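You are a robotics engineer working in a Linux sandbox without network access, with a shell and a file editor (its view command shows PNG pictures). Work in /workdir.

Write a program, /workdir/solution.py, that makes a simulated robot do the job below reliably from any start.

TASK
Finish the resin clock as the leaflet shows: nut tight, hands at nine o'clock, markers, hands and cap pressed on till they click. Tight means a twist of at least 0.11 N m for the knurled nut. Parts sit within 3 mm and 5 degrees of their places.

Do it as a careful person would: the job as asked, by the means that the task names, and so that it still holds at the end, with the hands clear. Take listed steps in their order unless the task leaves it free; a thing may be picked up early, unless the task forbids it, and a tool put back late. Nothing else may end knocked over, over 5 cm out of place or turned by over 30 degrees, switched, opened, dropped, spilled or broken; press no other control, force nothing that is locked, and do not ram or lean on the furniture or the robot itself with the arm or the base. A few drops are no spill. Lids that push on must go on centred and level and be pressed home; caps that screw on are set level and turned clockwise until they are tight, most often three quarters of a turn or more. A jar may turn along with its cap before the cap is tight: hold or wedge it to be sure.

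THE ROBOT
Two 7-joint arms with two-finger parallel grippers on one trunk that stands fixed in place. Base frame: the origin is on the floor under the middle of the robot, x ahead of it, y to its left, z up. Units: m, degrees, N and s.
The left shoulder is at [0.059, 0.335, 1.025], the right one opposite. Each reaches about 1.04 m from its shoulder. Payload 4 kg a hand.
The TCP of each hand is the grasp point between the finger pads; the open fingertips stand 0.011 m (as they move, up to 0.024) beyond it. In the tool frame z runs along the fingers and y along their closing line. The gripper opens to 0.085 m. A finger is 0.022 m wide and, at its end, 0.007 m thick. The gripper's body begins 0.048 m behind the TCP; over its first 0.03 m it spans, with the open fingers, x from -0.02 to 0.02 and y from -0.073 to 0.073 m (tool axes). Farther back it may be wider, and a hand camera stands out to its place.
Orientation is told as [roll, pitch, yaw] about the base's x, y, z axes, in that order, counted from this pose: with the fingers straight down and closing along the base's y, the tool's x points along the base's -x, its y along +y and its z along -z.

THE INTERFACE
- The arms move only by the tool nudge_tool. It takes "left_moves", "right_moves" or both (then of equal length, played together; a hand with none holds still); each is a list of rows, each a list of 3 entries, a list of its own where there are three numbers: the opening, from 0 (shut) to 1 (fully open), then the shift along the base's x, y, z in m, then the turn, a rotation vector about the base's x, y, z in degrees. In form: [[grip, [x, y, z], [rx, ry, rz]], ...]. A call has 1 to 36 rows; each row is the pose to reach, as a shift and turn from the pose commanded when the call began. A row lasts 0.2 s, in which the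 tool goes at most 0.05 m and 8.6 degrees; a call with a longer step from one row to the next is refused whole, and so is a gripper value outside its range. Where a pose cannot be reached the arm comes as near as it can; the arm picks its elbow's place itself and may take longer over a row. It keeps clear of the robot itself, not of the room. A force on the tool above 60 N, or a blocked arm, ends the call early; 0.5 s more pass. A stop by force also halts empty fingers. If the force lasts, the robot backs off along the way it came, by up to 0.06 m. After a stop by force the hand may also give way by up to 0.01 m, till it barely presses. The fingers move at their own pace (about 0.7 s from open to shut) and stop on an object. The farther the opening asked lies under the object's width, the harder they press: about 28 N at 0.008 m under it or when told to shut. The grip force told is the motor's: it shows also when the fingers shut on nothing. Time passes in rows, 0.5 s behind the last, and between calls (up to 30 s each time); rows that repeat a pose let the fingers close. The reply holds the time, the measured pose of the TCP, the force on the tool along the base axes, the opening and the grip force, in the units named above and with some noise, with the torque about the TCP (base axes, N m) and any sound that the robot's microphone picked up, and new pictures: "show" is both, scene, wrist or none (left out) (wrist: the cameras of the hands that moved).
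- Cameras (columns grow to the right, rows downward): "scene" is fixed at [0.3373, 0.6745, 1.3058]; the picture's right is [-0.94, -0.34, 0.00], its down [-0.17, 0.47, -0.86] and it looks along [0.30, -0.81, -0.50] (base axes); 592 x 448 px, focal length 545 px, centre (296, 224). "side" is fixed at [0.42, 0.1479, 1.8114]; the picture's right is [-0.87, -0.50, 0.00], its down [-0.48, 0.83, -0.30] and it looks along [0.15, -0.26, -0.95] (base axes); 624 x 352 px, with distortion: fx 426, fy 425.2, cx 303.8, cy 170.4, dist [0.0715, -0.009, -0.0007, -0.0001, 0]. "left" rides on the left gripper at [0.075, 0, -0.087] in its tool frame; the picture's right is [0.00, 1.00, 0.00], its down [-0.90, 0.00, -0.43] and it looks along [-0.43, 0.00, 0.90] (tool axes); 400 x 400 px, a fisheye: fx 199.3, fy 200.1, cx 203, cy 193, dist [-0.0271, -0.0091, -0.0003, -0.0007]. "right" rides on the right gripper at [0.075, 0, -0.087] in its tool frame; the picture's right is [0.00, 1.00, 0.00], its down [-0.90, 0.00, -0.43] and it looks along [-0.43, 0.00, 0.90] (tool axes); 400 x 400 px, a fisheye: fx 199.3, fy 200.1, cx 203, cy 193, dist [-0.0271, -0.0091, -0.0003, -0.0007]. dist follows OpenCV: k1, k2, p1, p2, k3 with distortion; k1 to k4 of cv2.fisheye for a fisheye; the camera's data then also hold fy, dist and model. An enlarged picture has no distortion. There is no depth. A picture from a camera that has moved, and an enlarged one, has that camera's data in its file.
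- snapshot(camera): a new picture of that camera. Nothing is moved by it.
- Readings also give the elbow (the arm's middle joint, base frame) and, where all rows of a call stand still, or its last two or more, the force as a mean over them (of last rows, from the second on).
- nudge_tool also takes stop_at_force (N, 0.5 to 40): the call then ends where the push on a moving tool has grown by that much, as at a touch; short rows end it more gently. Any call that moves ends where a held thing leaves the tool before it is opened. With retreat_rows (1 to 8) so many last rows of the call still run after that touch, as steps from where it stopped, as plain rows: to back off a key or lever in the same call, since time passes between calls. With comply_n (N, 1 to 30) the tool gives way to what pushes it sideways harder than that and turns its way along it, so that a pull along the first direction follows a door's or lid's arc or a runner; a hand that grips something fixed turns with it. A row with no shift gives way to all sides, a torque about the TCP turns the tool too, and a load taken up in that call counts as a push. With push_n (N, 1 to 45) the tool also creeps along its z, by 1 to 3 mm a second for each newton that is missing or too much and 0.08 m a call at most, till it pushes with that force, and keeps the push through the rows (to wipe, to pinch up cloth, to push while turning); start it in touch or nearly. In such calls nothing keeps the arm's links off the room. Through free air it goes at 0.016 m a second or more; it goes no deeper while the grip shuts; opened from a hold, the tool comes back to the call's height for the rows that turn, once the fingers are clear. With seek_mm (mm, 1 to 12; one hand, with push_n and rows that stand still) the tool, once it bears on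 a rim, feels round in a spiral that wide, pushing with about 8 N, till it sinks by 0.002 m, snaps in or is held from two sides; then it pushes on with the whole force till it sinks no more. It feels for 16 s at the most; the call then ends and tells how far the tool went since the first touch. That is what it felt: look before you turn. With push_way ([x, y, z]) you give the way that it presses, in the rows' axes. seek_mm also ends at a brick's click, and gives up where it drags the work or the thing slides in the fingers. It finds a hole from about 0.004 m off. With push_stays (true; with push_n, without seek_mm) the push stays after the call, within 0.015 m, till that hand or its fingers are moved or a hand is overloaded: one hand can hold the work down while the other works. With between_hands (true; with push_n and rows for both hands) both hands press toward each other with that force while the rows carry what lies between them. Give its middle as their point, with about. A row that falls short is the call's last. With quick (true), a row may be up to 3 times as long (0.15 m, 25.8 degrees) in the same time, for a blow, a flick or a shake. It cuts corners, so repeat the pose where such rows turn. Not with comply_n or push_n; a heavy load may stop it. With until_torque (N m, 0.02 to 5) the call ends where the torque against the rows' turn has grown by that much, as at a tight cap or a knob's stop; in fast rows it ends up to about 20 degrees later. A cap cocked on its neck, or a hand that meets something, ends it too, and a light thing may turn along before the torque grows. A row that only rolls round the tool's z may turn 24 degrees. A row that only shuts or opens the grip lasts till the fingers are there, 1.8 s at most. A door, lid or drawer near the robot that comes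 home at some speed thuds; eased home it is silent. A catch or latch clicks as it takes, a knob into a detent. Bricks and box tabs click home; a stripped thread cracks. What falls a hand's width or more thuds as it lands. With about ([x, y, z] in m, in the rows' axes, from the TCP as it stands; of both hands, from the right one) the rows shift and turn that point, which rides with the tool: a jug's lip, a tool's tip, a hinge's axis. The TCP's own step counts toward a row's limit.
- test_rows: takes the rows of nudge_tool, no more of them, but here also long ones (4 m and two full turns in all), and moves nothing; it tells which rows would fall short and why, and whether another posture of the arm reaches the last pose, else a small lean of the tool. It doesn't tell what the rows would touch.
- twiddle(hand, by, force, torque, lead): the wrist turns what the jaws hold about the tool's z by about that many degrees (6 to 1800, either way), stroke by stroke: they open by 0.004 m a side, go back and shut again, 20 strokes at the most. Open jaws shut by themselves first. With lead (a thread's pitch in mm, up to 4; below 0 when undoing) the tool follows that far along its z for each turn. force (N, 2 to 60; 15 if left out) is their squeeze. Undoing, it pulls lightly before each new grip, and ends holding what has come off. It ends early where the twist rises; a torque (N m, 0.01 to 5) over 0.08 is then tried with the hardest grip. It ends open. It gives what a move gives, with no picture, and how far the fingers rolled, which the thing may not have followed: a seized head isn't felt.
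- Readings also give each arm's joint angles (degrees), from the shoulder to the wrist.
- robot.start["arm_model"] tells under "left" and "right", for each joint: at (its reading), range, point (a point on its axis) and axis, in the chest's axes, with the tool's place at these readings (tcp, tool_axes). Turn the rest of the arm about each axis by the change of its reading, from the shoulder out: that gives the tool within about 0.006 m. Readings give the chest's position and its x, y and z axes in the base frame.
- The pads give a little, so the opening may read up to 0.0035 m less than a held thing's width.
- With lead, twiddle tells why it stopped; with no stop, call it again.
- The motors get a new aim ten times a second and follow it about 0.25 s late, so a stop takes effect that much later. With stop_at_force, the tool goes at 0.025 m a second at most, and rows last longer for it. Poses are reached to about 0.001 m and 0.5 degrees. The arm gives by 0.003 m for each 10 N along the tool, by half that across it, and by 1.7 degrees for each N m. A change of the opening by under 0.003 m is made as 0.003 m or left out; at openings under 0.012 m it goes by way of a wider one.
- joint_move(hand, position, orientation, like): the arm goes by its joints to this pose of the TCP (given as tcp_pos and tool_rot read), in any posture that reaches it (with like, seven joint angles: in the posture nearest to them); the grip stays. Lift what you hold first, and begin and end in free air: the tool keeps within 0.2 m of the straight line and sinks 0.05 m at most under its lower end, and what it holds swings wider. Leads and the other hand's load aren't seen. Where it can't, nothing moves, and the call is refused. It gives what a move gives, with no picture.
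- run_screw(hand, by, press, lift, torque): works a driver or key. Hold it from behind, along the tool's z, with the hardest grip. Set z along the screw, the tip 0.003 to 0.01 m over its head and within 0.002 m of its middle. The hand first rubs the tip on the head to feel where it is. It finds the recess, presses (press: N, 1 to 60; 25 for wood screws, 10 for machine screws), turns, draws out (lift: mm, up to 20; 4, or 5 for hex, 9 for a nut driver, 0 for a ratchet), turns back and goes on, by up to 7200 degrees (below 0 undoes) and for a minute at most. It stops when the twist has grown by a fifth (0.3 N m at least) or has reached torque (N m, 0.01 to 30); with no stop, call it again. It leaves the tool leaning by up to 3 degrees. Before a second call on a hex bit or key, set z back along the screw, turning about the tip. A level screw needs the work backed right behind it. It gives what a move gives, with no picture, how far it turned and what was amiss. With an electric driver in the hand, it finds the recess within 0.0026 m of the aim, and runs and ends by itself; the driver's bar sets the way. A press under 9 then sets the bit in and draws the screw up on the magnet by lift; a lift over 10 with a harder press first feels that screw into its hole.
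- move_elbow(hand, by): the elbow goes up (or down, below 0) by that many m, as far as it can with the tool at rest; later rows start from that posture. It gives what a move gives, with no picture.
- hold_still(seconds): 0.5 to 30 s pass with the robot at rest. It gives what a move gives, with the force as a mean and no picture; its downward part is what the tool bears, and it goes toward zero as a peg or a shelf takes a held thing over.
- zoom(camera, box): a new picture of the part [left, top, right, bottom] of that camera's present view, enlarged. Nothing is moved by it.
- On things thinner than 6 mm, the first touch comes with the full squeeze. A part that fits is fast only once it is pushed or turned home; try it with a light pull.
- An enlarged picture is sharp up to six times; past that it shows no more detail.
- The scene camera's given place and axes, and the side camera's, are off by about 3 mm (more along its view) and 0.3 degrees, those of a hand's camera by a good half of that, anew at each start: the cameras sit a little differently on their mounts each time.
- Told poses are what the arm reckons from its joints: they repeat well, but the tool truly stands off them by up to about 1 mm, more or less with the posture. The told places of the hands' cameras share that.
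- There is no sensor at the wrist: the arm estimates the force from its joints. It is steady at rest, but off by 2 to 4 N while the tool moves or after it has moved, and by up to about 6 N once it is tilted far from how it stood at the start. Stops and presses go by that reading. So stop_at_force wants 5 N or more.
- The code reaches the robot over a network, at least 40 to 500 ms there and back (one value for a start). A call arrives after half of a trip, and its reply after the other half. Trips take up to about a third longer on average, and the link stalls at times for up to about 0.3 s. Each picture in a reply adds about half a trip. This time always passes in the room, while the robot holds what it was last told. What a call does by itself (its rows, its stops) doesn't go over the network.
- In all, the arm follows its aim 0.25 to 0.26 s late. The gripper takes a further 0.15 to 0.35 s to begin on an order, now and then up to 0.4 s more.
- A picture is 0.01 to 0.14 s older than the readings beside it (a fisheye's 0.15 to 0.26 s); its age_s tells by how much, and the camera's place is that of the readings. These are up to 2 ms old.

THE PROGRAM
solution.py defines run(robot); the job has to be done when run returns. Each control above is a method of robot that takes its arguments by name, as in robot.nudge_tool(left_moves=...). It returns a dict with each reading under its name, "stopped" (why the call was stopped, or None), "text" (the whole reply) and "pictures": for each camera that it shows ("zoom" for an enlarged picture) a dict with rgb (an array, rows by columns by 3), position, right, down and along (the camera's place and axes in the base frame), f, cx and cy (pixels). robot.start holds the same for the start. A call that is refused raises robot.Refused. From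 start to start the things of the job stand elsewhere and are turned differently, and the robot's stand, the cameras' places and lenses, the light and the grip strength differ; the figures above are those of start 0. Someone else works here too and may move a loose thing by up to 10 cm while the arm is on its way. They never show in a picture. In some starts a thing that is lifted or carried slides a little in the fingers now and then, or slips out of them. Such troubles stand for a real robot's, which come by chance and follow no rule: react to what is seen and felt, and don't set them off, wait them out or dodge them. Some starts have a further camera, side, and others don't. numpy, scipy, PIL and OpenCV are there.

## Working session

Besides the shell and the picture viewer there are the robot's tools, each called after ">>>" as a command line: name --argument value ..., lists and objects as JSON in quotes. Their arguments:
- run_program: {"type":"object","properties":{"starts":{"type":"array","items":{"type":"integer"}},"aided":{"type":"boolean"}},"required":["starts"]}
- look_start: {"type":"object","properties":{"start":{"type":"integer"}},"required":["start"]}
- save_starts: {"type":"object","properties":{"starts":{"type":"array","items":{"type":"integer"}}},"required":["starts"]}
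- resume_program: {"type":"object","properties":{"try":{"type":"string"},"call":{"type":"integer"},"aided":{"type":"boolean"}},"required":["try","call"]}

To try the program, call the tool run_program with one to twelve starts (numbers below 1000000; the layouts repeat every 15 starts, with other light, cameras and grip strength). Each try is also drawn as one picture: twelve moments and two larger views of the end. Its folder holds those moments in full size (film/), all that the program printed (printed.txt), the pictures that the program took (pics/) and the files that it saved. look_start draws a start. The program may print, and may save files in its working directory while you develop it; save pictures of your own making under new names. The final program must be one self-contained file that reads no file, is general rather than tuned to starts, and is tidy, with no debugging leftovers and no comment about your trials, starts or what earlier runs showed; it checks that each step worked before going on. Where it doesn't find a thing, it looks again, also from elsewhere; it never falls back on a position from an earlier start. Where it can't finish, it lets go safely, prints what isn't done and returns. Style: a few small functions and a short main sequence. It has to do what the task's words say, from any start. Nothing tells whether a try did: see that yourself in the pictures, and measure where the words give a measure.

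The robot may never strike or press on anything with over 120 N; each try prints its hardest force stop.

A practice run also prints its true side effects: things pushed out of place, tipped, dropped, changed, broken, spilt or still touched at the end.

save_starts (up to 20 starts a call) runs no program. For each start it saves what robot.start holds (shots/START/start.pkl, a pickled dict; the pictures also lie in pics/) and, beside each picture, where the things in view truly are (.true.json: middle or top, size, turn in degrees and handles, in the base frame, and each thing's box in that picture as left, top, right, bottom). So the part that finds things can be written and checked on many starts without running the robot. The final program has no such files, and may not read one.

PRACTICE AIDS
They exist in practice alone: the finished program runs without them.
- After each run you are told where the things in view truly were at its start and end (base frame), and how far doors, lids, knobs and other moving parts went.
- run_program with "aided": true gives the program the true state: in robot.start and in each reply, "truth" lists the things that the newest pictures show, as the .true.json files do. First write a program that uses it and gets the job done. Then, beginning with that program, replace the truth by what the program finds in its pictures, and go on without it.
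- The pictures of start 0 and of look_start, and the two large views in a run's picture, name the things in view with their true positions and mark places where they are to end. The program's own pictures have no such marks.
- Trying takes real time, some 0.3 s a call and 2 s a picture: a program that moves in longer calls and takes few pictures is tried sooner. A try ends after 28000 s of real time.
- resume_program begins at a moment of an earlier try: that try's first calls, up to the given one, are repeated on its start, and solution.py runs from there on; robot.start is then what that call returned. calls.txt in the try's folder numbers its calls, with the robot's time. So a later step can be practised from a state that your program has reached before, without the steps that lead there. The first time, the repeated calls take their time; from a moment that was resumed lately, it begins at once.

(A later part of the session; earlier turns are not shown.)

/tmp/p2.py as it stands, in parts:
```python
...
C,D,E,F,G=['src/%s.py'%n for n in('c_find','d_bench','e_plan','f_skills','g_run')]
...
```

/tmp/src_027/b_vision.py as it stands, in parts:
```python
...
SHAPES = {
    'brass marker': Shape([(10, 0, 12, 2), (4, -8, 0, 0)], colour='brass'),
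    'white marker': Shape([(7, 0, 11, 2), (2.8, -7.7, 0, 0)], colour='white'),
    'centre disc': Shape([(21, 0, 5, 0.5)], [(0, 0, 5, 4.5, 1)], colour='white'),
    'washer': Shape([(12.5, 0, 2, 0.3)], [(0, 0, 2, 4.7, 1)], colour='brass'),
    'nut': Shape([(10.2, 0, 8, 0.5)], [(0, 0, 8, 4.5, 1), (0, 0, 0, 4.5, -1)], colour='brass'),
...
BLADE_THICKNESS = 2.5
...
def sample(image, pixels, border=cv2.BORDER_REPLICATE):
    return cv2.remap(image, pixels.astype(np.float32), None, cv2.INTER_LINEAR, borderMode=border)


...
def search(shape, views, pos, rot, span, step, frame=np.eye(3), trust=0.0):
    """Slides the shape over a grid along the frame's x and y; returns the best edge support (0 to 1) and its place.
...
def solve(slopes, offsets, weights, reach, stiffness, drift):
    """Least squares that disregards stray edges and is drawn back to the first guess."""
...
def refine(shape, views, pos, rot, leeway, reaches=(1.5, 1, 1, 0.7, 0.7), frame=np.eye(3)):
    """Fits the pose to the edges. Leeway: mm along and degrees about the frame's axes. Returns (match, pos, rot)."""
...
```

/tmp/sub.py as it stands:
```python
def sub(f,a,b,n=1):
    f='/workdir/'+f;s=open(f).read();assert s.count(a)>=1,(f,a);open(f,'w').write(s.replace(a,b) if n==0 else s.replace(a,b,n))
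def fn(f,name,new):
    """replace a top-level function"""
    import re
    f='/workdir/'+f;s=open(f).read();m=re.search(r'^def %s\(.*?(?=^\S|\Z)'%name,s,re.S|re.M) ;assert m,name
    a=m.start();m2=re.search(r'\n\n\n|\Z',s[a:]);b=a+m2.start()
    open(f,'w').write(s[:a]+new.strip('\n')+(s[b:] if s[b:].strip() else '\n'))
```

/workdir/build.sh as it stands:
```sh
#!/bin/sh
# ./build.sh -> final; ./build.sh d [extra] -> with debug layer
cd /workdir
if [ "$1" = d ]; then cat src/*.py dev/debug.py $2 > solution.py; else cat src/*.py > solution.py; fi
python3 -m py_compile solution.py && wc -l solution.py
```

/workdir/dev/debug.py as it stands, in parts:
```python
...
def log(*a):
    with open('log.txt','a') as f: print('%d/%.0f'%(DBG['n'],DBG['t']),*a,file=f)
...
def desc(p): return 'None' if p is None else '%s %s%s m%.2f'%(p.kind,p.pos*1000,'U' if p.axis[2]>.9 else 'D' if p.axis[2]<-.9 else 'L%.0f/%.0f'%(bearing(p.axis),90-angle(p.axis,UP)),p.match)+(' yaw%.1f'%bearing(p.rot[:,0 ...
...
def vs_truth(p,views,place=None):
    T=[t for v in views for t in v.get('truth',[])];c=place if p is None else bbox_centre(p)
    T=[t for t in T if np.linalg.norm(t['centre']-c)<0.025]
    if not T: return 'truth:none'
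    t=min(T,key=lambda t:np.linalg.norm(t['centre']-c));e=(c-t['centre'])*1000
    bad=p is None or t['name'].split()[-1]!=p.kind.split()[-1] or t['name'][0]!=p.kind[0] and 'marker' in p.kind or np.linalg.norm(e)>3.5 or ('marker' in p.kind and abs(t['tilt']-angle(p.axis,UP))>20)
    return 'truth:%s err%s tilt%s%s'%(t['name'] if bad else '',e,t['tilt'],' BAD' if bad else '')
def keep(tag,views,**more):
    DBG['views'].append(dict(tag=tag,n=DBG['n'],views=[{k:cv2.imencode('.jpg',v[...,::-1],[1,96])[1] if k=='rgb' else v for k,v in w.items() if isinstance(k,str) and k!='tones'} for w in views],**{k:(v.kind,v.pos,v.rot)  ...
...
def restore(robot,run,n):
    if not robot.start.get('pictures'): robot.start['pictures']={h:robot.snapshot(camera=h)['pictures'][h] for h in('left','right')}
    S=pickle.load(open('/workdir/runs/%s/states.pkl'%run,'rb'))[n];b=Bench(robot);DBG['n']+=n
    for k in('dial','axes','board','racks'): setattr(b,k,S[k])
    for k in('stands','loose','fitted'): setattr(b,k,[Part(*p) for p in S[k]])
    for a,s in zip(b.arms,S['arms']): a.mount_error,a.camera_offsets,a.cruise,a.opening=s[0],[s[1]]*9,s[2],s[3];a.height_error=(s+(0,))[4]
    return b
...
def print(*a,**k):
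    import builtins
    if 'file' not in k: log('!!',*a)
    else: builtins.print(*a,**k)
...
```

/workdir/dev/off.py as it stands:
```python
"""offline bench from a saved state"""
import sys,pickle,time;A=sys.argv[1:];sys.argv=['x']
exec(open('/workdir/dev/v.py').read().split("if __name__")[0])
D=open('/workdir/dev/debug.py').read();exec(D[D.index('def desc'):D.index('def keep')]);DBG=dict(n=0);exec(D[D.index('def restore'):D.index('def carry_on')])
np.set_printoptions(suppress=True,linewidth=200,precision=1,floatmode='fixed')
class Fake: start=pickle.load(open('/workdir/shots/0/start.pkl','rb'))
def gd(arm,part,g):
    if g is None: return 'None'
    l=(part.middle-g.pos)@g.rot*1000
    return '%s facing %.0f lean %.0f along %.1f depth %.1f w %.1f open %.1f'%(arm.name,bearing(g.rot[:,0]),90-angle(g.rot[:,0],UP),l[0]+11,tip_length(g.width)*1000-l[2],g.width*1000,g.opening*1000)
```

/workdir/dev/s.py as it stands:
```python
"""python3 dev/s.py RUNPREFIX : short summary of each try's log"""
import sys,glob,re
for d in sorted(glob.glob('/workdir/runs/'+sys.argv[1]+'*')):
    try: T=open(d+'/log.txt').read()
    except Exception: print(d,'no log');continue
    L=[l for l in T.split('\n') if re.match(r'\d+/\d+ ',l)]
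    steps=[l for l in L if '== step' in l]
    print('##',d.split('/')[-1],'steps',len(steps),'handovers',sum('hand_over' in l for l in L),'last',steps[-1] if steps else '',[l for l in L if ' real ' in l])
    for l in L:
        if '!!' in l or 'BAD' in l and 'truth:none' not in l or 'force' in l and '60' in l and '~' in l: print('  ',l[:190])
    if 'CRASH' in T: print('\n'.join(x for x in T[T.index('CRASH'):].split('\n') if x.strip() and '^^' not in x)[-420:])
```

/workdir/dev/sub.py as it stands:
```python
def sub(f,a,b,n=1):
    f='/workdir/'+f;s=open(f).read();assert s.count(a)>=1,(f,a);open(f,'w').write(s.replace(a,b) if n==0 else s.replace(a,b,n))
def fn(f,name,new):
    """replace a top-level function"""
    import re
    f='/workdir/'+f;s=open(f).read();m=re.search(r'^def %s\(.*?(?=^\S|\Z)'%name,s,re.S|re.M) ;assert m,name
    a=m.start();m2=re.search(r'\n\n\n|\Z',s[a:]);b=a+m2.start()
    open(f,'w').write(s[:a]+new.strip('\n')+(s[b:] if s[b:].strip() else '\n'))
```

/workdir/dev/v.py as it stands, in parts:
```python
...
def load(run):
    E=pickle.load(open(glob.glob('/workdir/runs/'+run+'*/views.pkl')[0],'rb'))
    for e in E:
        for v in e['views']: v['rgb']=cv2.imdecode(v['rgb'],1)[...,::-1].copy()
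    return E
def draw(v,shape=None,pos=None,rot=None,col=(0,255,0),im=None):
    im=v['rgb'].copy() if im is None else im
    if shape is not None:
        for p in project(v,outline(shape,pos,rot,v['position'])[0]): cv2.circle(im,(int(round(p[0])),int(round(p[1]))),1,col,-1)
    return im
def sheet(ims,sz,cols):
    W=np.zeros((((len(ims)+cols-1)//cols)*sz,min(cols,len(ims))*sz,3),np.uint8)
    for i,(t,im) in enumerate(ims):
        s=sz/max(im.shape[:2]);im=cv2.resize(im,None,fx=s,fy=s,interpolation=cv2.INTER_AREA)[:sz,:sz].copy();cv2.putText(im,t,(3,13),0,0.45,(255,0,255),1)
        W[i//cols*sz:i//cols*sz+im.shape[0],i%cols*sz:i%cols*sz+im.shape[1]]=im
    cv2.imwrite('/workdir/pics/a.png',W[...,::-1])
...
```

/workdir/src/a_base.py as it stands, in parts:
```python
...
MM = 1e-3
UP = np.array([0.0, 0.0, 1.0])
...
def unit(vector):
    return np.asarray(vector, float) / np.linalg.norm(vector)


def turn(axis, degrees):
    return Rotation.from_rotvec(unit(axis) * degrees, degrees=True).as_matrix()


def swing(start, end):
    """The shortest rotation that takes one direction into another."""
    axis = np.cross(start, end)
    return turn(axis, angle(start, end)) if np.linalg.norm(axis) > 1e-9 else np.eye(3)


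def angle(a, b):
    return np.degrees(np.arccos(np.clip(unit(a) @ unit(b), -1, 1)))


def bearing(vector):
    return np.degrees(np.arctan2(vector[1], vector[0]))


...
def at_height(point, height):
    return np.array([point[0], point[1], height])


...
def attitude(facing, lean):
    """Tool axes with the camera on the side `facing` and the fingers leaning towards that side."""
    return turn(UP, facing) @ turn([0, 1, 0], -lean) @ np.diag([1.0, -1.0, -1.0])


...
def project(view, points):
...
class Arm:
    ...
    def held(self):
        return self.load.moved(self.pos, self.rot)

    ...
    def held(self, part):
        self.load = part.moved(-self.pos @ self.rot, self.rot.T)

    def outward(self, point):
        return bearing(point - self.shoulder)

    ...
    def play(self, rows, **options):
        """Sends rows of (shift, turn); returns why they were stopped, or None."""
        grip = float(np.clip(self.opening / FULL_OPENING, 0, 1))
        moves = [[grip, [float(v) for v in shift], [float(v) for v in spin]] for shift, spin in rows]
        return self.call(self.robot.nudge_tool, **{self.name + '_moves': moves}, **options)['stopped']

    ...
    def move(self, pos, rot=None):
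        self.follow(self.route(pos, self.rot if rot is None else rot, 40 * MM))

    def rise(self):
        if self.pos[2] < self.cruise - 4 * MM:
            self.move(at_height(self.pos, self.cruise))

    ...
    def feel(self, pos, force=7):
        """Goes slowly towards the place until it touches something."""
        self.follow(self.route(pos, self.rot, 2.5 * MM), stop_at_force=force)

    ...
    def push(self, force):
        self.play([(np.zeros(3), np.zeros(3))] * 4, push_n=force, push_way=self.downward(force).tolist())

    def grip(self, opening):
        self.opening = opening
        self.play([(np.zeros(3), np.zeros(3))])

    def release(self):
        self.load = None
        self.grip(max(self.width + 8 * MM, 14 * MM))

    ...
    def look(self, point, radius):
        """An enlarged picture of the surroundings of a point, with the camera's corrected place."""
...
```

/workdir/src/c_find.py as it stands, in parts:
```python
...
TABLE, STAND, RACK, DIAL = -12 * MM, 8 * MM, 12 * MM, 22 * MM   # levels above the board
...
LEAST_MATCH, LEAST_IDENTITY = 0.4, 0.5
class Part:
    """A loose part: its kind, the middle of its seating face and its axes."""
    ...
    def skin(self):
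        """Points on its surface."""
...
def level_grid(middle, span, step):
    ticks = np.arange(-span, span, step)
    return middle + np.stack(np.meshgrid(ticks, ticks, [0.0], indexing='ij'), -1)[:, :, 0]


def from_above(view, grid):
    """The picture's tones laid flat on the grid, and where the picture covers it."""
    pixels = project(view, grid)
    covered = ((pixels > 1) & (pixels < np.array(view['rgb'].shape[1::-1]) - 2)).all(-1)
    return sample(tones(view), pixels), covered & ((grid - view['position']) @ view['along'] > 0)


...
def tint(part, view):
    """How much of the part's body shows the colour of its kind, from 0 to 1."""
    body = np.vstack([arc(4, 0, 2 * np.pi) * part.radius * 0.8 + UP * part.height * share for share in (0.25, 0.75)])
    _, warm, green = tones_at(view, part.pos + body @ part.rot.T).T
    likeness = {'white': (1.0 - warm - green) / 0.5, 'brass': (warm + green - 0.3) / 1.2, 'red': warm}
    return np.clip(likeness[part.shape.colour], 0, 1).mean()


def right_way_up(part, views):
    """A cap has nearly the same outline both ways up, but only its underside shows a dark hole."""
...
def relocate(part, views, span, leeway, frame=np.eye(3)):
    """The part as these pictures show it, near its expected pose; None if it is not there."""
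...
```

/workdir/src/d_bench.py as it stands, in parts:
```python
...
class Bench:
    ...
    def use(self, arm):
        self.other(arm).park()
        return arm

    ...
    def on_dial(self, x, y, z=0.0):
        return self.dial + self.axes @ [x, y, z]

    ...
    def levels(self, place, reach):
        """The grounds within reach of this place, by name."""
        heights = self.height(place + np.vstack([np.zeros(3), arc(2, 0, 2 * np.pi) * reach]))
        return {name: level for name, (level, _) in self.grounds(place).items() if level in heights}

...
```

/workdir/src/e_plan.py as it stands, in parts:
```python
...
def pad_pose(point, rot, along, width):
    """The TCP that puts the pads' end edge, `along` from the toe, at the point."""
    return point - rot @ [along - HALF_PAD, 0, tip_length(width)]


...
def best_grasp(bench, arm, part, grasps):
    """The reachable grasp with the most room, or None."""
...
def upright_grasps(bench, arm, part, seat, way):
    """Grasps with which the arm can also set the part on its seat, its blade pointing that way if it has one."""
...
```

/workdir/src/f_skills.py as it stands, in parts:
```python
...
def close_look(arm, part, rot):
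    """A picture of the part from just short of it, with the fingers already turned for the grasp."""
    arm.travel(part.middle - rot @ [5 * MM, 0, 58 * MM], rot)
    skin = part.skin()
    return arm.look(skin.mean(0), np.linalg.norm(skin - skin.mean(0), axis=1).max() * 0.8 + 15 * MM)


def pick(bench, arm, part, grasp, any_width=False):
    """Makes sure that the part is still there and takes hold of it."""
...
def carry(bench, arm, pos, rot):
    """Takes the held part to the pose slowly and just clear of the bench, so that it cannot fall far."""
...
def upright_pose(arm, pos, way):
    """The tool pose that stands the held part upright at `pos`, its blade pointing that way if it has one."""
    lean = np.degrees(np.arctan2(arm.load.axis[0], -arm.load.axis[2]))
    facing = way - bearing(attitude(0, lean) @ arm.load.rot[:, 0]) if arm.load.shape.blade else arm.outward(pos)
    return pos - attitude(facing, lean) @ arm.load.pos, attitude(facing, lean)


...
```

View /workdir/pics/a.png

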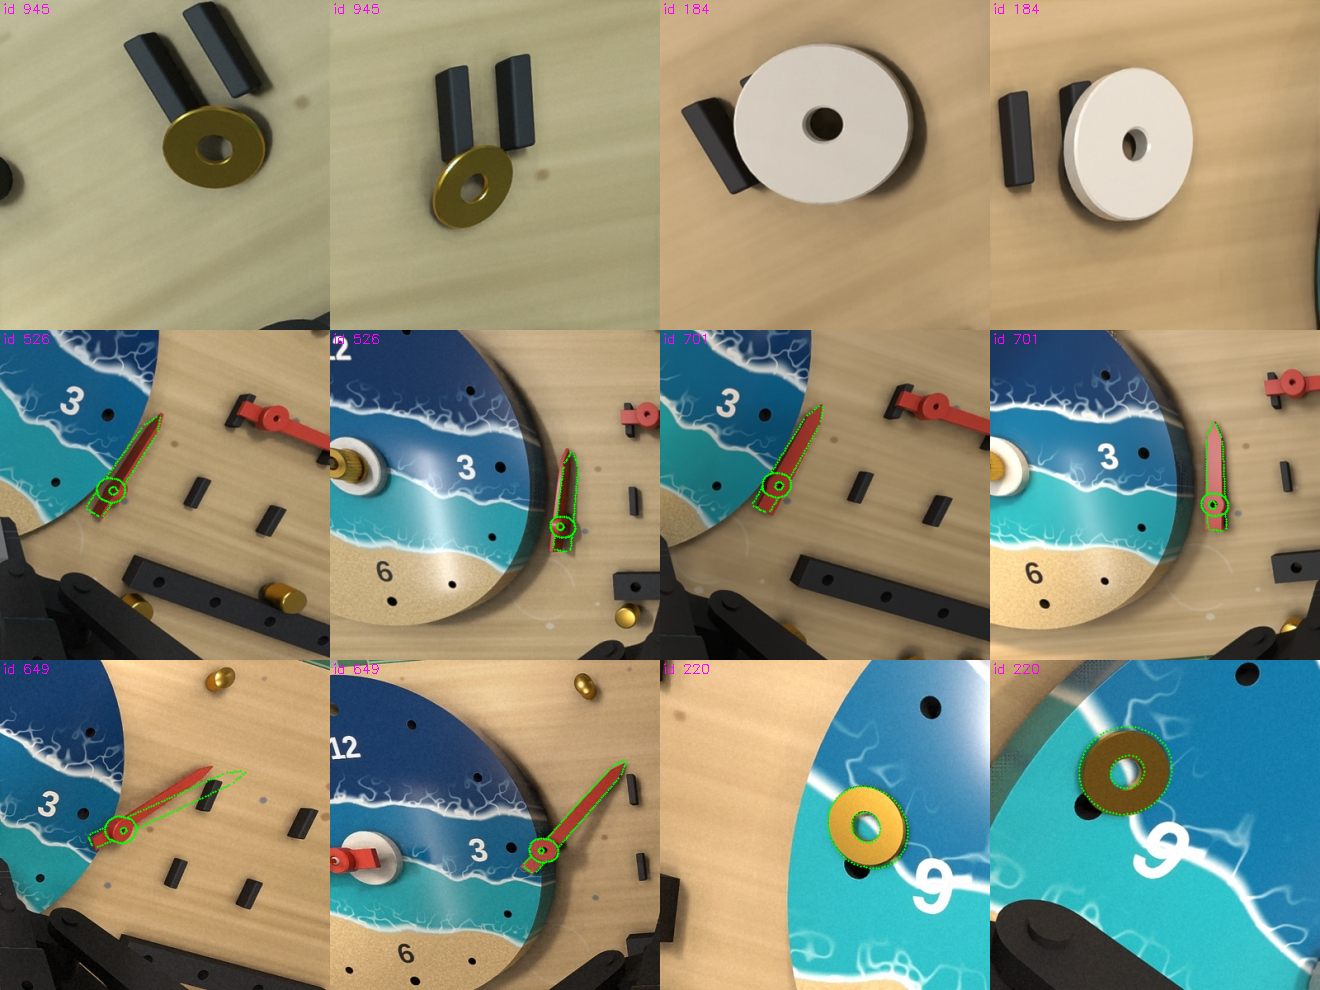

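```bash
cd /workdir; cat > /tmp/t2.py <<'EOF'
exec(open('/workdir/dev/off.py').read())
ims=[]
def flat(run,n,c,span,k=0):
    e=[e for e in load(run) if e['n']==n and e['tag'] in('id','tile')][0];v=e['views'][k]
    g=level_grid(np.array(c),span,span/220)[::-1,::-1]
    im=sample(v['rgb'],project(v,g)).copy()
    for t in np.arange(-100,101,10):
        p=int(round(219-t*MM/span*220))
        if 0<=p<440: im[p,::3]=(255,255,0) if t else (255,0,0);im[::3,p]=(255,255,0) if t else (255,0,0)
    ims.append(('%s %d'%(run,n),im))
flat('028_start28',945,(.785,.15,.760),.03,1)
flat('028_start35',184,(.785,.13,.760),.03,1)
flat('028_start31',649,(.7375,-.37,.760),.06,0)
sheet(ims,440,3)
EOF
python3 /tmp/t2.py
cat > dev/e.py <<'EOF'
def experiment(robot):
    b=restore(robot,'028_start31',200);arm=b.use(b.arms[0])
    w=[p for p in b.loose if p.kind=='washer'][0]
    g=best_grasp(b,arm,w,upright_grasps(b,arm,w,b.dial,0));pick(b,arm,w,g)
    spot=b.on_dial(-0.075,0.045)
    def lay():
        pos,rot=upright_pose(arm,spot,0);carry(b,arm,pos+UP*.012,rot);arm.feel(pos-UP*MM,6);arm.release();arm.rise()
    lay();w=Part('washer',spot,np.eye(3))
    for lean,along,mode,gap in [(0,11,'pos',0.3),(0,11,'push',3),(5,3,'pos',0.2),(5,3,'push',3),(10,3,'pos',0.2),(10,3,'push',3),(15,3,'pos',0.2),(15,1.5,'pos',0.2),(15,3,'push',3),(10,3,'pos',-1),(10,3,'pos',0.6),(20,2,'pos',0.2)]:
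        rot=attitude(arm.outward(w.pos),lean);arm.opening=0.042
        f=relocate(w,[close_look(arm,w,rot)],.02,(3,3,.2,.01,.01,.01))
        if not f: log('lost');break
        w=f;arm.opening=0.030
        pos=pad_pose(at_height(w.pos,b.dial[2]+along*MM*np.sin(np.radians(lean))),rot,along*MM,0.025)
        arm.move(pos+UP*.008,rot);arm.feel(pos-UP*4*MM,6);arm.push(6);z=arm.pos[2]
        if mode=='pos':
            arm.move(pos+UP*.004,rot);arm.move(at_height(pos,z+gap*MM+0.4*MM),rot);z1=arm.pos[2];arm.grip(0)
        else:
            z1=z;arm.opening=0;arm.play([(np.zeros(3),np.zeros(3))]*6,push_n=gap)
        w1=arm.width;z2=arm.pos[2];F=arm.reading['left_contact_force'];arm.held=w
        try: arm.move(arm.pos+UP*.012)
        except Setback: pass
        log('PINCH',lean,along,mode,gap,'touch %.1f before %.1f after %.1f'%((z-pos[2])*1e3,(z1-z)*1e3,(z2-z)*1e3),'w %.1f %.1f'%(w1*1e3,arm.width*1e3),'Fz %.1f'%F[2])
        if arm.width>0.02:
            keep('held',[arm.look(arm.held.pos,.025)]);arm.move(arm.pos-UP*.011)
        arm.load=None;arm.grip(.04);arm.rise()
EOF
./build.sh d dev/e.py
```

```text
1583 solution.py
```

View /workdir/pics/a.png

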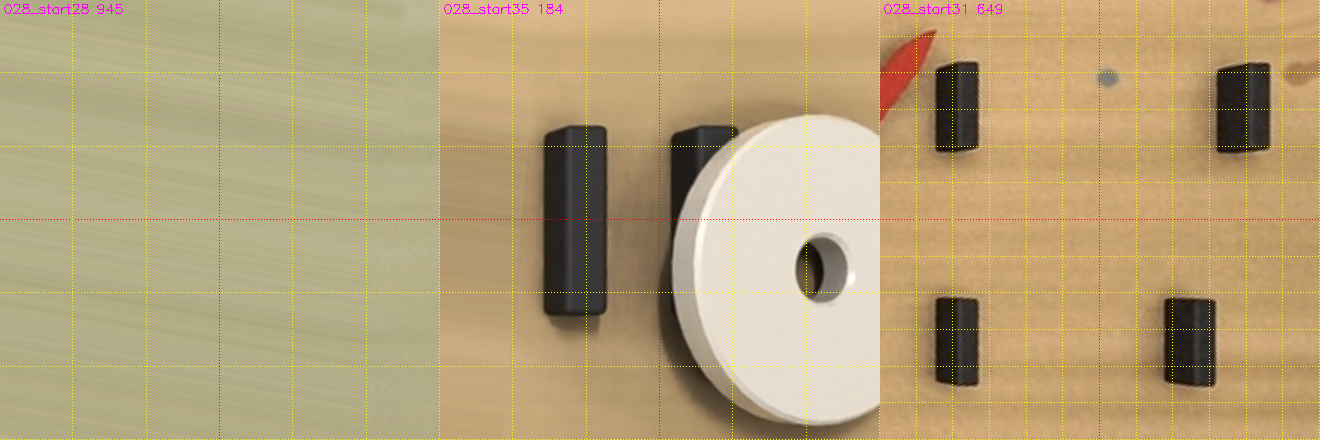

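>>> resume_program --try "028_start31" --call 200 --aided true

```text
start 31: the program ran to its end; ended at 649 s after 169 calls; force stops 0; side effects: none; picture: runs/029_start31/film.png
truly, at the start (base frame, m): centre disc middle [0.785, 0.08, 0.762], turned -90.0 degrees; brass washer middle [0.785, 0.15, 0.761], turned -90.0 degrees; brass marker middle [0.641, -0.553, 0.75], turned 177.0 degrees; brass marker middle [0.589, -0.451, 0.762], turned 115.0 degrees; brass marker middle [0.562, -0.379, 0.762], turned -127.0 degrees; brass marker middle [0.563, -0.319, 0.762], turned 143.0 degrees; white marker middle [0.695, 0.075, 0.765], turned -90.0 degrees; white marker middle [0.716, 0.109, 0.759], turned 68.0 degrees; white marker middle [0.747, 0.159, 0.759], turned -8.0 degrees; white marker middle [0.723, 0.236, 0.759], turned -154.0 degrees; white marker middle [0.65, 0.051, 0.759], turned 63.0 degrees; white marker middle [0.583, 0.093, 0.759], turned 23.0 degrees; white marker middle [0.657, 0.193, 0.759], turned -137.0 degrees; white marker middle [0.63, 0.225, 0.765], turned -90.0 degrees; knurled nut middle [0.765, 0.212, 0.756], turned 146.0 degrees; hour hand middle [0.705, -0.374, 0.763], turned 90.0 degrees
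truly, at the end (base frame, m): centre disc middle [0.73, -0.129, 0.776], turned -154.0 degrees; brass washer middle [0.66, -0.074, 0.775], turned -106.0 degrees; brass marker middle [0.641, -0.553, 0.75], turned 177.0 degrees; brass marker middle [0.589, -0.451, 0.762], turned 115.0 degrees; brass marker middle [0.562, -0.379, 0.762], turned -127.0 degrees; brass marker middle [0.563, -0.319, 0.762], turned 143.0 degrees; white marker middle [0.695, 0.075, 0.765], turned -90.0 degrees; white marker middle [0.719, 0.108, 0.759], turned -16.0 degrees; white marker middle [0.747, 0.162, 0.759], turned 76.0 degrees; white marker middle [0.724, 0.233, 0.759], turned -69.0 degrees; white marker middle [0.653, 0.05, 0.759], turned -21.0 degrees; white marker middle [0.585, 0.09, 0.759], turned -61.0 degrees; white marker middle [0.659, 0.19, 0.759], turned -53.0 degrees; white marker middle [0.63, 0.225, 0.765], turned -90.0 degrees; knurled nut middle [0.765, 0.212, 0.756], turned 146.0 degrees; hour hand middle [0.705, -0.374, 0.763], turned 90.0 degrees
```

```bash
cd /workdir; grep "PINCH\|CRASH\|Error\|take\|lost" runs/029_start31/log.txt | cut -c1-150; grep relocate runs/029_start31/log.txt | cut -c1-140 | head -5; python3 dev/v.py 330 4 029_start31 200-400 >/dev/null
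```

```text
1/0     ~ snapshot taken
2/0     ~ snapshot taken
210/405   take left off [ 0.5  0.1 -0.4] w24.0 F [ 1.0 -1.5 -0.5]
227/435 PINCH 0 11 pos 0.3 touch -0.3 before 1.1 after 2.4 w 0.0 0.0 Fz 3.1
237/451 PINCH 0 11 push 3 touch 0.0 before 0.0 after 2.1 w 0.0 0.0 Fz 3.0
249/470 PINCH 5 3 pos 0.2 touch -0.1 before 1.0 after 2.3 w 0.0 0.0 Fz 1.9
259/487 PINCH 5 3 push 3 touch -0.1 before 0.0 after 0.5 w 23.5 23.5 Fz 3.6
273/508 PINCH 10 3 pos 0.2 touch -0.2 before 0.5 after 0.7 w 23.5 23.5 Fz 1.5
285/526 PINCH 10 3 push 3 touch -0.1 before 0.0 after 0.7 w 23.5 23.5 Fz 2.2
299/546 PINCH 15 3 pos 0.2 touch -0.0 before 0.7 after 0.7 w 23.5 23.5 Fz 1.2
313/566 PINCH 15 1.5 pos 0.2 touch -0.2 before 0.1 after 0.6 w 23.5 23.5 Fz 0.6
325/585 PINCH 15 3 push 3 touch -0.2 before 0.0 after 0.8 w 23.5 23.5 Fz 4.2
339/605 PINCH 10 3 pos -1 touch -0.0 before 0.1 after 0.6 w 23.5 23.5 Fz 1.5
353/625 PINCH 10 3 pos 0.6 touch -0.1 before 1.5 after 2.3 w 0.0 0.0 Fz 2.8
365/643 PINCH 20 2 pos 0.2 touch -0.0 before -0.1 after 0.4 w 23.5 23.5 Fz 0.8
207/398   relocate washer [784.6 150.0 759.7]U m0.83 shift [-0.0 -0.2 -0.1] turn 0.0 truth: err[-0.4  0.0 -0.3] tilt0
220/423   relocate washer [655.4 -84.3 773.5]U m0.85 shift [ 0.6 -0.2 -0.2] turn 0.0 truth: err[-0.6  0.7 -0.5] tilt0
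232/441   relocate washer [657.4 -81.9 773.3]U m0.87 shift [ 2.0  2.4 -0.2] turn 0.0 truth: err[-0.6  1.1 -0.7] tilt0
242/458   relocate washer [659.6 -79.6 773.1]U m0.87 shift [ 2.2  2.3 -0.2] turn 0.0 truth: err[-0.4  0.4 -0.9] tilt0
254/477   relocate washer [667.1 -70.3 773.0]U m0.78 shift [ 7.5  9.2 -0.2] turn 0.0 truth: err[ 0.1  0.7 -1.0] tilt0
```

```bash
cd /workdir; cat dev/idt.py
cat > /tmp/p4.py <<'EOF'
exec(open('/workdir/dev/sub.py').read())
C,D,E,F,G=['src/%s.py'%n for n in('c_find','d_bench','e_plan','f_skills','g_run')]
fn(C,'hand_guesses','''
def leaning_guesses(kind, place, levels):
    """Poses to try for a round part that has fallen and leans on something."""
    tilts = range(12, 75 if kind in ('centre disc', 'washer', 'nut') else 170, 14)
    parts = [Part(kind, np.zeros(3), turn(UP, way) @ turn([0, 1, 0], tilt)) for tilt in tilts for way in range(0, 360, 30)]
    return [(at_height(place - part.middle, level - part.skin()[:, 2].min()), part.rot)
            for part in parts for level in levels.values()]


def red_ends(views, place):
    """The two ends of the red strip nearest to `place`, where the pictures' lines of sight meet; or None."""
    grid, along, rays = level_grid(place, 0.12, MM), None, []
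    for view in views:
        flat, covered = from_above(view, grid)
        red = covered & (flat[..., 2] < -0.25)
        if red.sum() < 200:
            return None
        labels = cv2.connectedComponents(red.astype(np.uint8))[1]
        red &= np.bincount(labels.ravel())[labels] >= min(200, np.bincount(labels[red]).max())
        points = grid[labels == labels[red][np.linalg.norm(grid[red] - place, axis=1).argmin()]]
        line = np.linalg.svd(points - points.mean(0), full_matrices=False)[2][0]
        along = line if along is None or along @ line > 0 else -line
        spread = (points - points.mean(0)) @ along
        rays.append([unit(points.mean(0) + along * end - view['position']) for end in (spread.min(), spread.max())])
    across = np.eye(3) - np.einsum('vei,vej->veij', rays, rays)
    eyes = np.array([view['position'] for view in views])
    return np.linalg.solve(across.sum(0), np.einsum('veij,vj->ei', across, eyes)[..., None])[..., 0]


def hand_guesses(kind, ends, levels, leaning):
    """Poses to try for a clock hand between these ends: lying level, or else any way up."""
    middle = np.array([SHAPES[kind].blade[0][0] + SHAPES[kind].blade[-1][0], 0, BLADE_THICKNESS]) / 2 * MM
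    poses = []
    for tail, tip in (ends, ends[::-1]) if ends is not None else ():
        level = turn(UP, bearing(tip - tail))
        pitched = swing(level[:, 0], tip - tail) @ level
        if leaning:
            rots = [pitched @ turn([1, 0, 0], roll) for roll in (0, 35, 90, 180, -90, -35)]
            poses += [(ends.mean(0) - rot @ middle + UP * rise, rot) for rot in rots for rise in (-2 * MM, 0, 2 * MM)]
        else:
            poses += [(at_height(ends.mean(0) - level @ middle, ground + rise), level)
                      for ground in levels.values() for rise in (0, STAND)]
    return poses
''')
fn(C,'identify','''
def identify(views, place, kinds, levels, leaning):
    """The part that explains every one of the pictures best, or None; `kinds` gives each kind its likelihood."""
    fits = []
    for kind in kinds:
        shape = SHAPES[kind]
        if shape.blade:
            tried = hand_guesses(kind, red_ends(views, place), levels, leaning)
        else:
            tried = (leaning_guesses if leaning else guesses)(kind, place, levels)
        span, step = (9 + shape.cylinders[0][0] / 3) * MM, (1.5 if leaning else 1) * MM
        found = [(*search(shape, views, pos, rot, span, step), rot) for pos, rot in tried]
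        for _, pos, rot in sorted(found, key=lambda hit: -hit[0])[:6]:
            spin = 8 if shape.blade or abs(rot[2, 2]) < 0.5 else 0.01
            if leaning:
                pos, rot = refine(shape, views, pos, rot, (3, 3, 3, 15, 15, 15), (3, 2.5, 2))[1:]
            pos, rot = refine(shape, views, pos, rot, (3, 3, 2, 8, 8, 8) if leaning else (3, 3, 0.7, 1, 1, spin))[1:]
            matches = [refine(shape, [view], pos, rot, (0.3, 0.3) + (0.01,) * 4, (0.8, 0.7))[0]
                       * tint(Part(kind, pos, rot), view) for view in views]
            support = search(shape, views, pos, rot, MM, MM)[0]
            fits.append(Part(kind, pos, rot, np.prod([support, *matches]) ** (1 / (1 + len(views))) - 0.06 * leaning))
    fits = [part for part in fits if part.match > LEAST_IDENTITY and right_way_up(part, views)]
    return max(fits, key=lambda part: part.match * kinds[part.kind], default=None)
''')
EOF
python3 /tmp/p4.py; cat > dev/idl.py <<'EOF'
"""offline: resting vs leaning identify for the id views of runs; args RUN:n,n,.. or RUN (only those with m<0.66)"""
exec(open('/workdir/dev/off.py').read())
for a in A:
    run,_,ns=a.partition(':');ns=[int(n) for n in ns.split(',') if n];ims=[]
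    for e in load(run):
        if e['tag']!='id' or ns and e['n'] not in ns: continue
        kinds={k:1 for k in e['kinds']};lost={k:1 for k,w in e['kinds'].items() if w==1}
        t=time.time();p=identify(e['views'],e['place'],e['kinds'],e['levels'],False)
        if not ns and (p and p.match>0.7 or e['n']<165): continue
        q=identify(e['views'],e['place'],lost,e['levels'],True)
        tl=lambda p:'' if p is None else ' tilt%.0f '%angle(p.axis,UP)+vs_truth(p,e['views'],e['place'])
        if ns or q or p: print(run,e['n'],'%.0fs'%(time.time()-t),'|',p and '%s %.2f'%(p.kind,p.match),'|',desc(q)+tl(q),flush=True)
EOF
(OMP_NUM_THREADS=1 python3 dev/idl.py 028_start28:945,969,973,979,1059,1127 028_start35:184,192,222,247,526,555 > /tmp/o1.txt 2>&1 & OMP_NUM_THREADS=1 python3 dev/idl.py 028_start32:203,225,381,660,666,684,701,714 028_start31:582,649,664,674,691,220 > /tmp/o2.txt 2>&1; wait); cat /tmp/o1.txt /tmp/o2.txt
```

```text
"""offline identification test on kept views: python3 dev/idt.py RUN..."""
import sys,time,os;A=sys.argv[1:];sys.argv=['x']
exec(open('/workdir/dev/v.py').read().split("if __name__")[0])
D=open('/workdir/dev/debug.py').read();exec(D[D.index('def desc'):D.index('def keep')])
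np.set_printoptions(suppress=True,linewidth=200,precision=1,floatmode='fixed')
import multiprocessing as mp
def one(run):
    out=[]
    for e in load(run):
        if e['tag']!='id' or os.environ.get('NOT') and e['part'] and any(w in e['part'][0] for w in os.environ['NOT'].split()): continue
        kinds={k:1 for k in (e['kinds'] if 'hour hand' in e['kinds'] or 'minute hand' in e['kinds'] else [k for k in KIT if 'hand' not in k])}
        t=time.time();p=identify(e['views'],e['place'],kinds,e['levels']);s=vs_truth(p,e['views'],e['place'])
        out.append((run,e['n'],desc(p),s,p.match if p else 0,p.kind if p else '',time.time()-t))
    return out
runs=[d.split('/')[-1] for a in A for d in sorted(glob.glob('/workdir/runs/'+a+'*')) if glob.glob(d+'/views.pkl')]
with mp.Pool(2) as P: R=sum(P.map(one,runs,1),[])
for r in R:
    if 'BAD' in r[3] or r[4]<0.6 or r[5]=='cap' and r[4]<0.7: print(*r[:4])
for k in KIT: print(k,np.round(np.percentile([r[4] for r in R if r[5]==k and 'BAD' not in r[3]] or [0],[0,10,50])*100))
print(len(R),'time',np.mean([r[6] for r in R]))
028_start28 945 2s | None | washer [763.2  86.6 755.9]L-163/64 m0.73 tilt26 truth: err[-0.2  0.5 -1.2] tilt23
028_start28 969 2s | nut 0.51 | washer [763.1  86.8 755.7]L-163/64 m0.73 tilt26 truth: err[-0.3  0.7 -1.4] tilt23
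028_start28 973 2s | nut 0.51 | washer [763.2  86.7 755.9]L-163/64 m0.71 tilt26 truth: err[-0.2  0.5 -1.2] tilt23
028_start28 979 2s | nut 0.53 | washer [763.1  86.7 755.7]L-162/64 m0.72 tilt26 truth: err[-0.3  0.6 -1.4] tilt23
028_start28 1059 2s | nut 0.50 | washer [763.3  86.7 755.8]L-162/64 m0.73 tilt26 truth: err[-0.1  0.6 -1.3] tilt23
028_start28 1127 2s | None | washer [763.1  86.6 755.1]L-162/64 m0.74 tilt26 truth: err[-0.3  0.5 -2.0] tilt23
028_start35 184 3s | None | centre disc [778.2 110.2 757.6]U m0.81 tilt17 truth: err[0.2 0.5 0.0] tilt16
028_start35 192 3s | centre disc 0.53 | centre disc [778.3 110.4 757.8]U m0.81 tilt17 truth: err[0.3 0.7 0.2] tilt16
028_start35 222 3s | centre disc 0.55 | centre disc [778.4 110.6 757.8]U m0.80 tilt17 truth: err[0.4 0.8 0.2] tilt16
028_start35 247 5s | centre disc 0.51 | centre disc [778.2 110.3 757.7]U m0.82 tilt17 truth: err[0.2 0.6 0.1] tilt16
028_start35 526 2s | hour hand 0.55 | hour hand [ 684.0 -217.9  760.2]L-100/0 m0.63 yaw-10.4 tilt90 truth: err[ 0.4  0.6 -1.2] tilt90
028_start35 555 2s | hour hand 0.57 | hour hand [ 683.5 -220.0  758.2]L-96/60 m0.60 yaw-9.8 tilt30 truth: err[0.5 0.4 0.3] tilt90
028_start32 203 4s | cap 0.50 | washer [763.9  92.8 755.8]L-179/64 m0.74 tilt26 truth: err[-0.5 -0.2 -1.3] tilt23
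028_start32 225 4s | cap 0.51 | washer [763.7  92.5 756.4]L-180/64 m0.73 tilt26 truth: err[-0.7 -0.5 -0.7] tilt23
028_start32 381 3s | washer 0.51 | washer [763.8  92.8 755.3]L-178/62 m0.69 tilt28 truth: err[-0.6 -0.2 -1.8] tilt23
028_start32 660 3s | minute hand 0.75 | minute hand [ 769.7 -351.1  761.3]U m0.68 yaw-90.2 tilt1 truth:none
028_start32 666 2s | hour hand 0.70 | hour hand [ 689.9 -302.6  755.7]U m0.66 yaw-45.8 tilt10 truth: err[ 0.5 -1.0  0.8] tilt9
028_start32 684 2s | hour hand 0.74 | hour hand [ 694.6 -299.9  753.2]U m0.68 yaw-32.1 tilt3 truth: err[-0.4  0.0  1.7] tilt0
028_start32 701 2s | hour hand 0.59 | hour hand [ 687.8 -272.3  756.8]U m0.55 yaw-9.6 tilt11 truth:hour hand err[0.2 1.5 3.8] tilt176 BAD
028_start32 714 2s | hour hand 0.60 | hour hand [ 687.9 -273.8  757.2]U m0.55 yaw-7.6 tilt11 truth:hour hand err[0.5 0.8 4.2] tilt176 BAD
028_start31 220 4s | washer 0.65 | washer [742.3 -23.4 774.7]U m0.59 tilt6 truth: err[-0.6  0.6  0.7] tilt0
028_start31 582 2s | hour hand 0.74 | hour hand [ 684.3 -279.3  753.4]U m0.69 yaw-22.7 tilt3 truth: err[-0.0  0.9  2.0] tilt0
028_start31 649 2s | None | minute hand [ 725.8 -263.2  773.9]U m0.70 yaw-45.4 tilt23 truth:none
028_start31 664 2s | None | minute hand [ 725.6 -265.6  773.0]U m0.70 yaw-47.7 tilt22 truth:none
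028_start31 674 2s | minute hand 0.73 | minute hand [ 770.6 -311.3  753.7]U m0.69 yaw-42.4 tilt9 truth:none
028_start31 691 2s | minute hand 0.77 | minute hand [ 723.2 -237.7  775.5]U m0.72 yaw-27.6 tilt4 truth:none
```

```bash
cd /workdir; cat > /tmp/t3.py <<'EOF'
exec(open('/workdir/dev/off.py').read())
ims=[]
for run,n in (('028_start32',701),('028_start35',555)):
    e=[e for e in load(run) if e['n']==n and e['tag']=='id'][0];V=e['views'];k='hour hand';sh=SHAPES[k]
    ends=red_ends(V,e['place']);print(ends*1000,V[0]['rgb'].shape,[t['centre'] for t in V[0]['truth'] if t['name']==k])
    best={}
    G=hand_guesses(k,ends,e['levels'],True)
    for i,(pos,rot) in enumerate(G):
        s,pos=search(sh,V,pos,rot,.012,.0015);pos,rot=refine(sh,V,pos,rot,(3,3,3,15,15,15),(3,2.5,2))[1:];m,pos,rot=refine(sh,V,pos,rot,(3,3,2,8,8,8))
        key=i//3
        if m>best.get(key,(0,))[0]: best[key]=(m,s,pos,rot)
    for key,(m,s,pos,rot) in best.items(): print(key,'m%.2f s%.2f'%(m,s),pos*1000,'tilt %.0f'%angle(rot[:,2],UP))
    key=max((k for k in best if k%6==(3 if n==701 else 2) or n==555 and k%6==4),key=lambda k:best[k][0]);m,s,pos,rot=best[key]
    for v in V:
        c=project(v,ends.mean(0)).astype(int);cr=lambda im:im[max(0,c[1]-190):c[1]+190,max(0,c[0]-190):c[0]+190]
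        ims+=[('',cr(v['rgb'])),('%d'%key,cr(draw(v,sh,pos,rot)))]
sheet(ims,380,4)
EOF
python3 /tmp/t3.py
```

```text
[[ 666.8 -269.6  759.1]
 [ 750.5 -283.4  753.5]] (400, 400, 3) [[0.71, -0.277, 0.755]]
0 m0.64 s0.61 [ 687.8 -272.3  756.8] tilt 11
1 m0.64 s0.57 [ 687.7 -272.5  756.6] tilt 12
2 m0.64 s0.50 [ 688.0 -267.6  751.5] tilt 70
3 m0.55 s0.64 [ 687.9 -272.9  759.6] tilt 175
4 m0.54 s0.50 [ 687.9 -276.9  752.8] tilt 66
5 m0.64 s0.52 [ 687.8 -272.3  756.8] tilt 11
6 m0.50 s0.41 [ 723.8 -277.9  753.4] tilt 20
7 m0.49 s0.44 [ 734.7 -280.9  750.5] tilt 45
8 m0.57 s0.38 [ 733.2 -271.0  758.7] tilt 113
9 m0.51 s0.41 [ 721.9 -278.3  756.9] tilt 172
10 m0.53 s0.39 [ 733.8 -265.1  754.8] tilt 86
11 m0.49 s0.40 [ 724.7 -277.0  755.1] tilt 4
[[ 662.8 -216.8  763.4]
 [ 746.8 -231.2  757.3]] (400, 400, 3) [[0.705, -0.226, 0.76]]
0 m0.61 s0.58 [ 684.0 -219.7  757.1] tilt 11
1 m0.67 s0.64 [ 683.5 -220.0  758.2] tilt 30
2 m0.66 s0.63 [ 684.6 -218.1  760.5] tilt 90
3 m0.63 s0.65 [ 683.7 -221.5  760.4] tilt 176
4 m0.65 s0.57 [ 682.5 -216.6  761.0] tilt 82
5 m0.66 s0.54 [ 683.2 -218.7  758.1] tilt 25
6 m0.56 s0.45 [ 735.6 -223.6  759.9] tilt 20
7 m0.60 s0.47 [ 726.4 -227.6  752.7] tilt 52
8 m0.53 s0.51 [ 725.0 -228.7  757.0] tilt 89
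9 m0.62 s0.49 [ 736.1 -222.6  761.3] tilt 174
10 m0.58 s0.52 [ 731.7 -220.0  759.4] tilt 81
11 m0.57 s0.49 [ 729.3 -221.6  757.1] tilt 30
```

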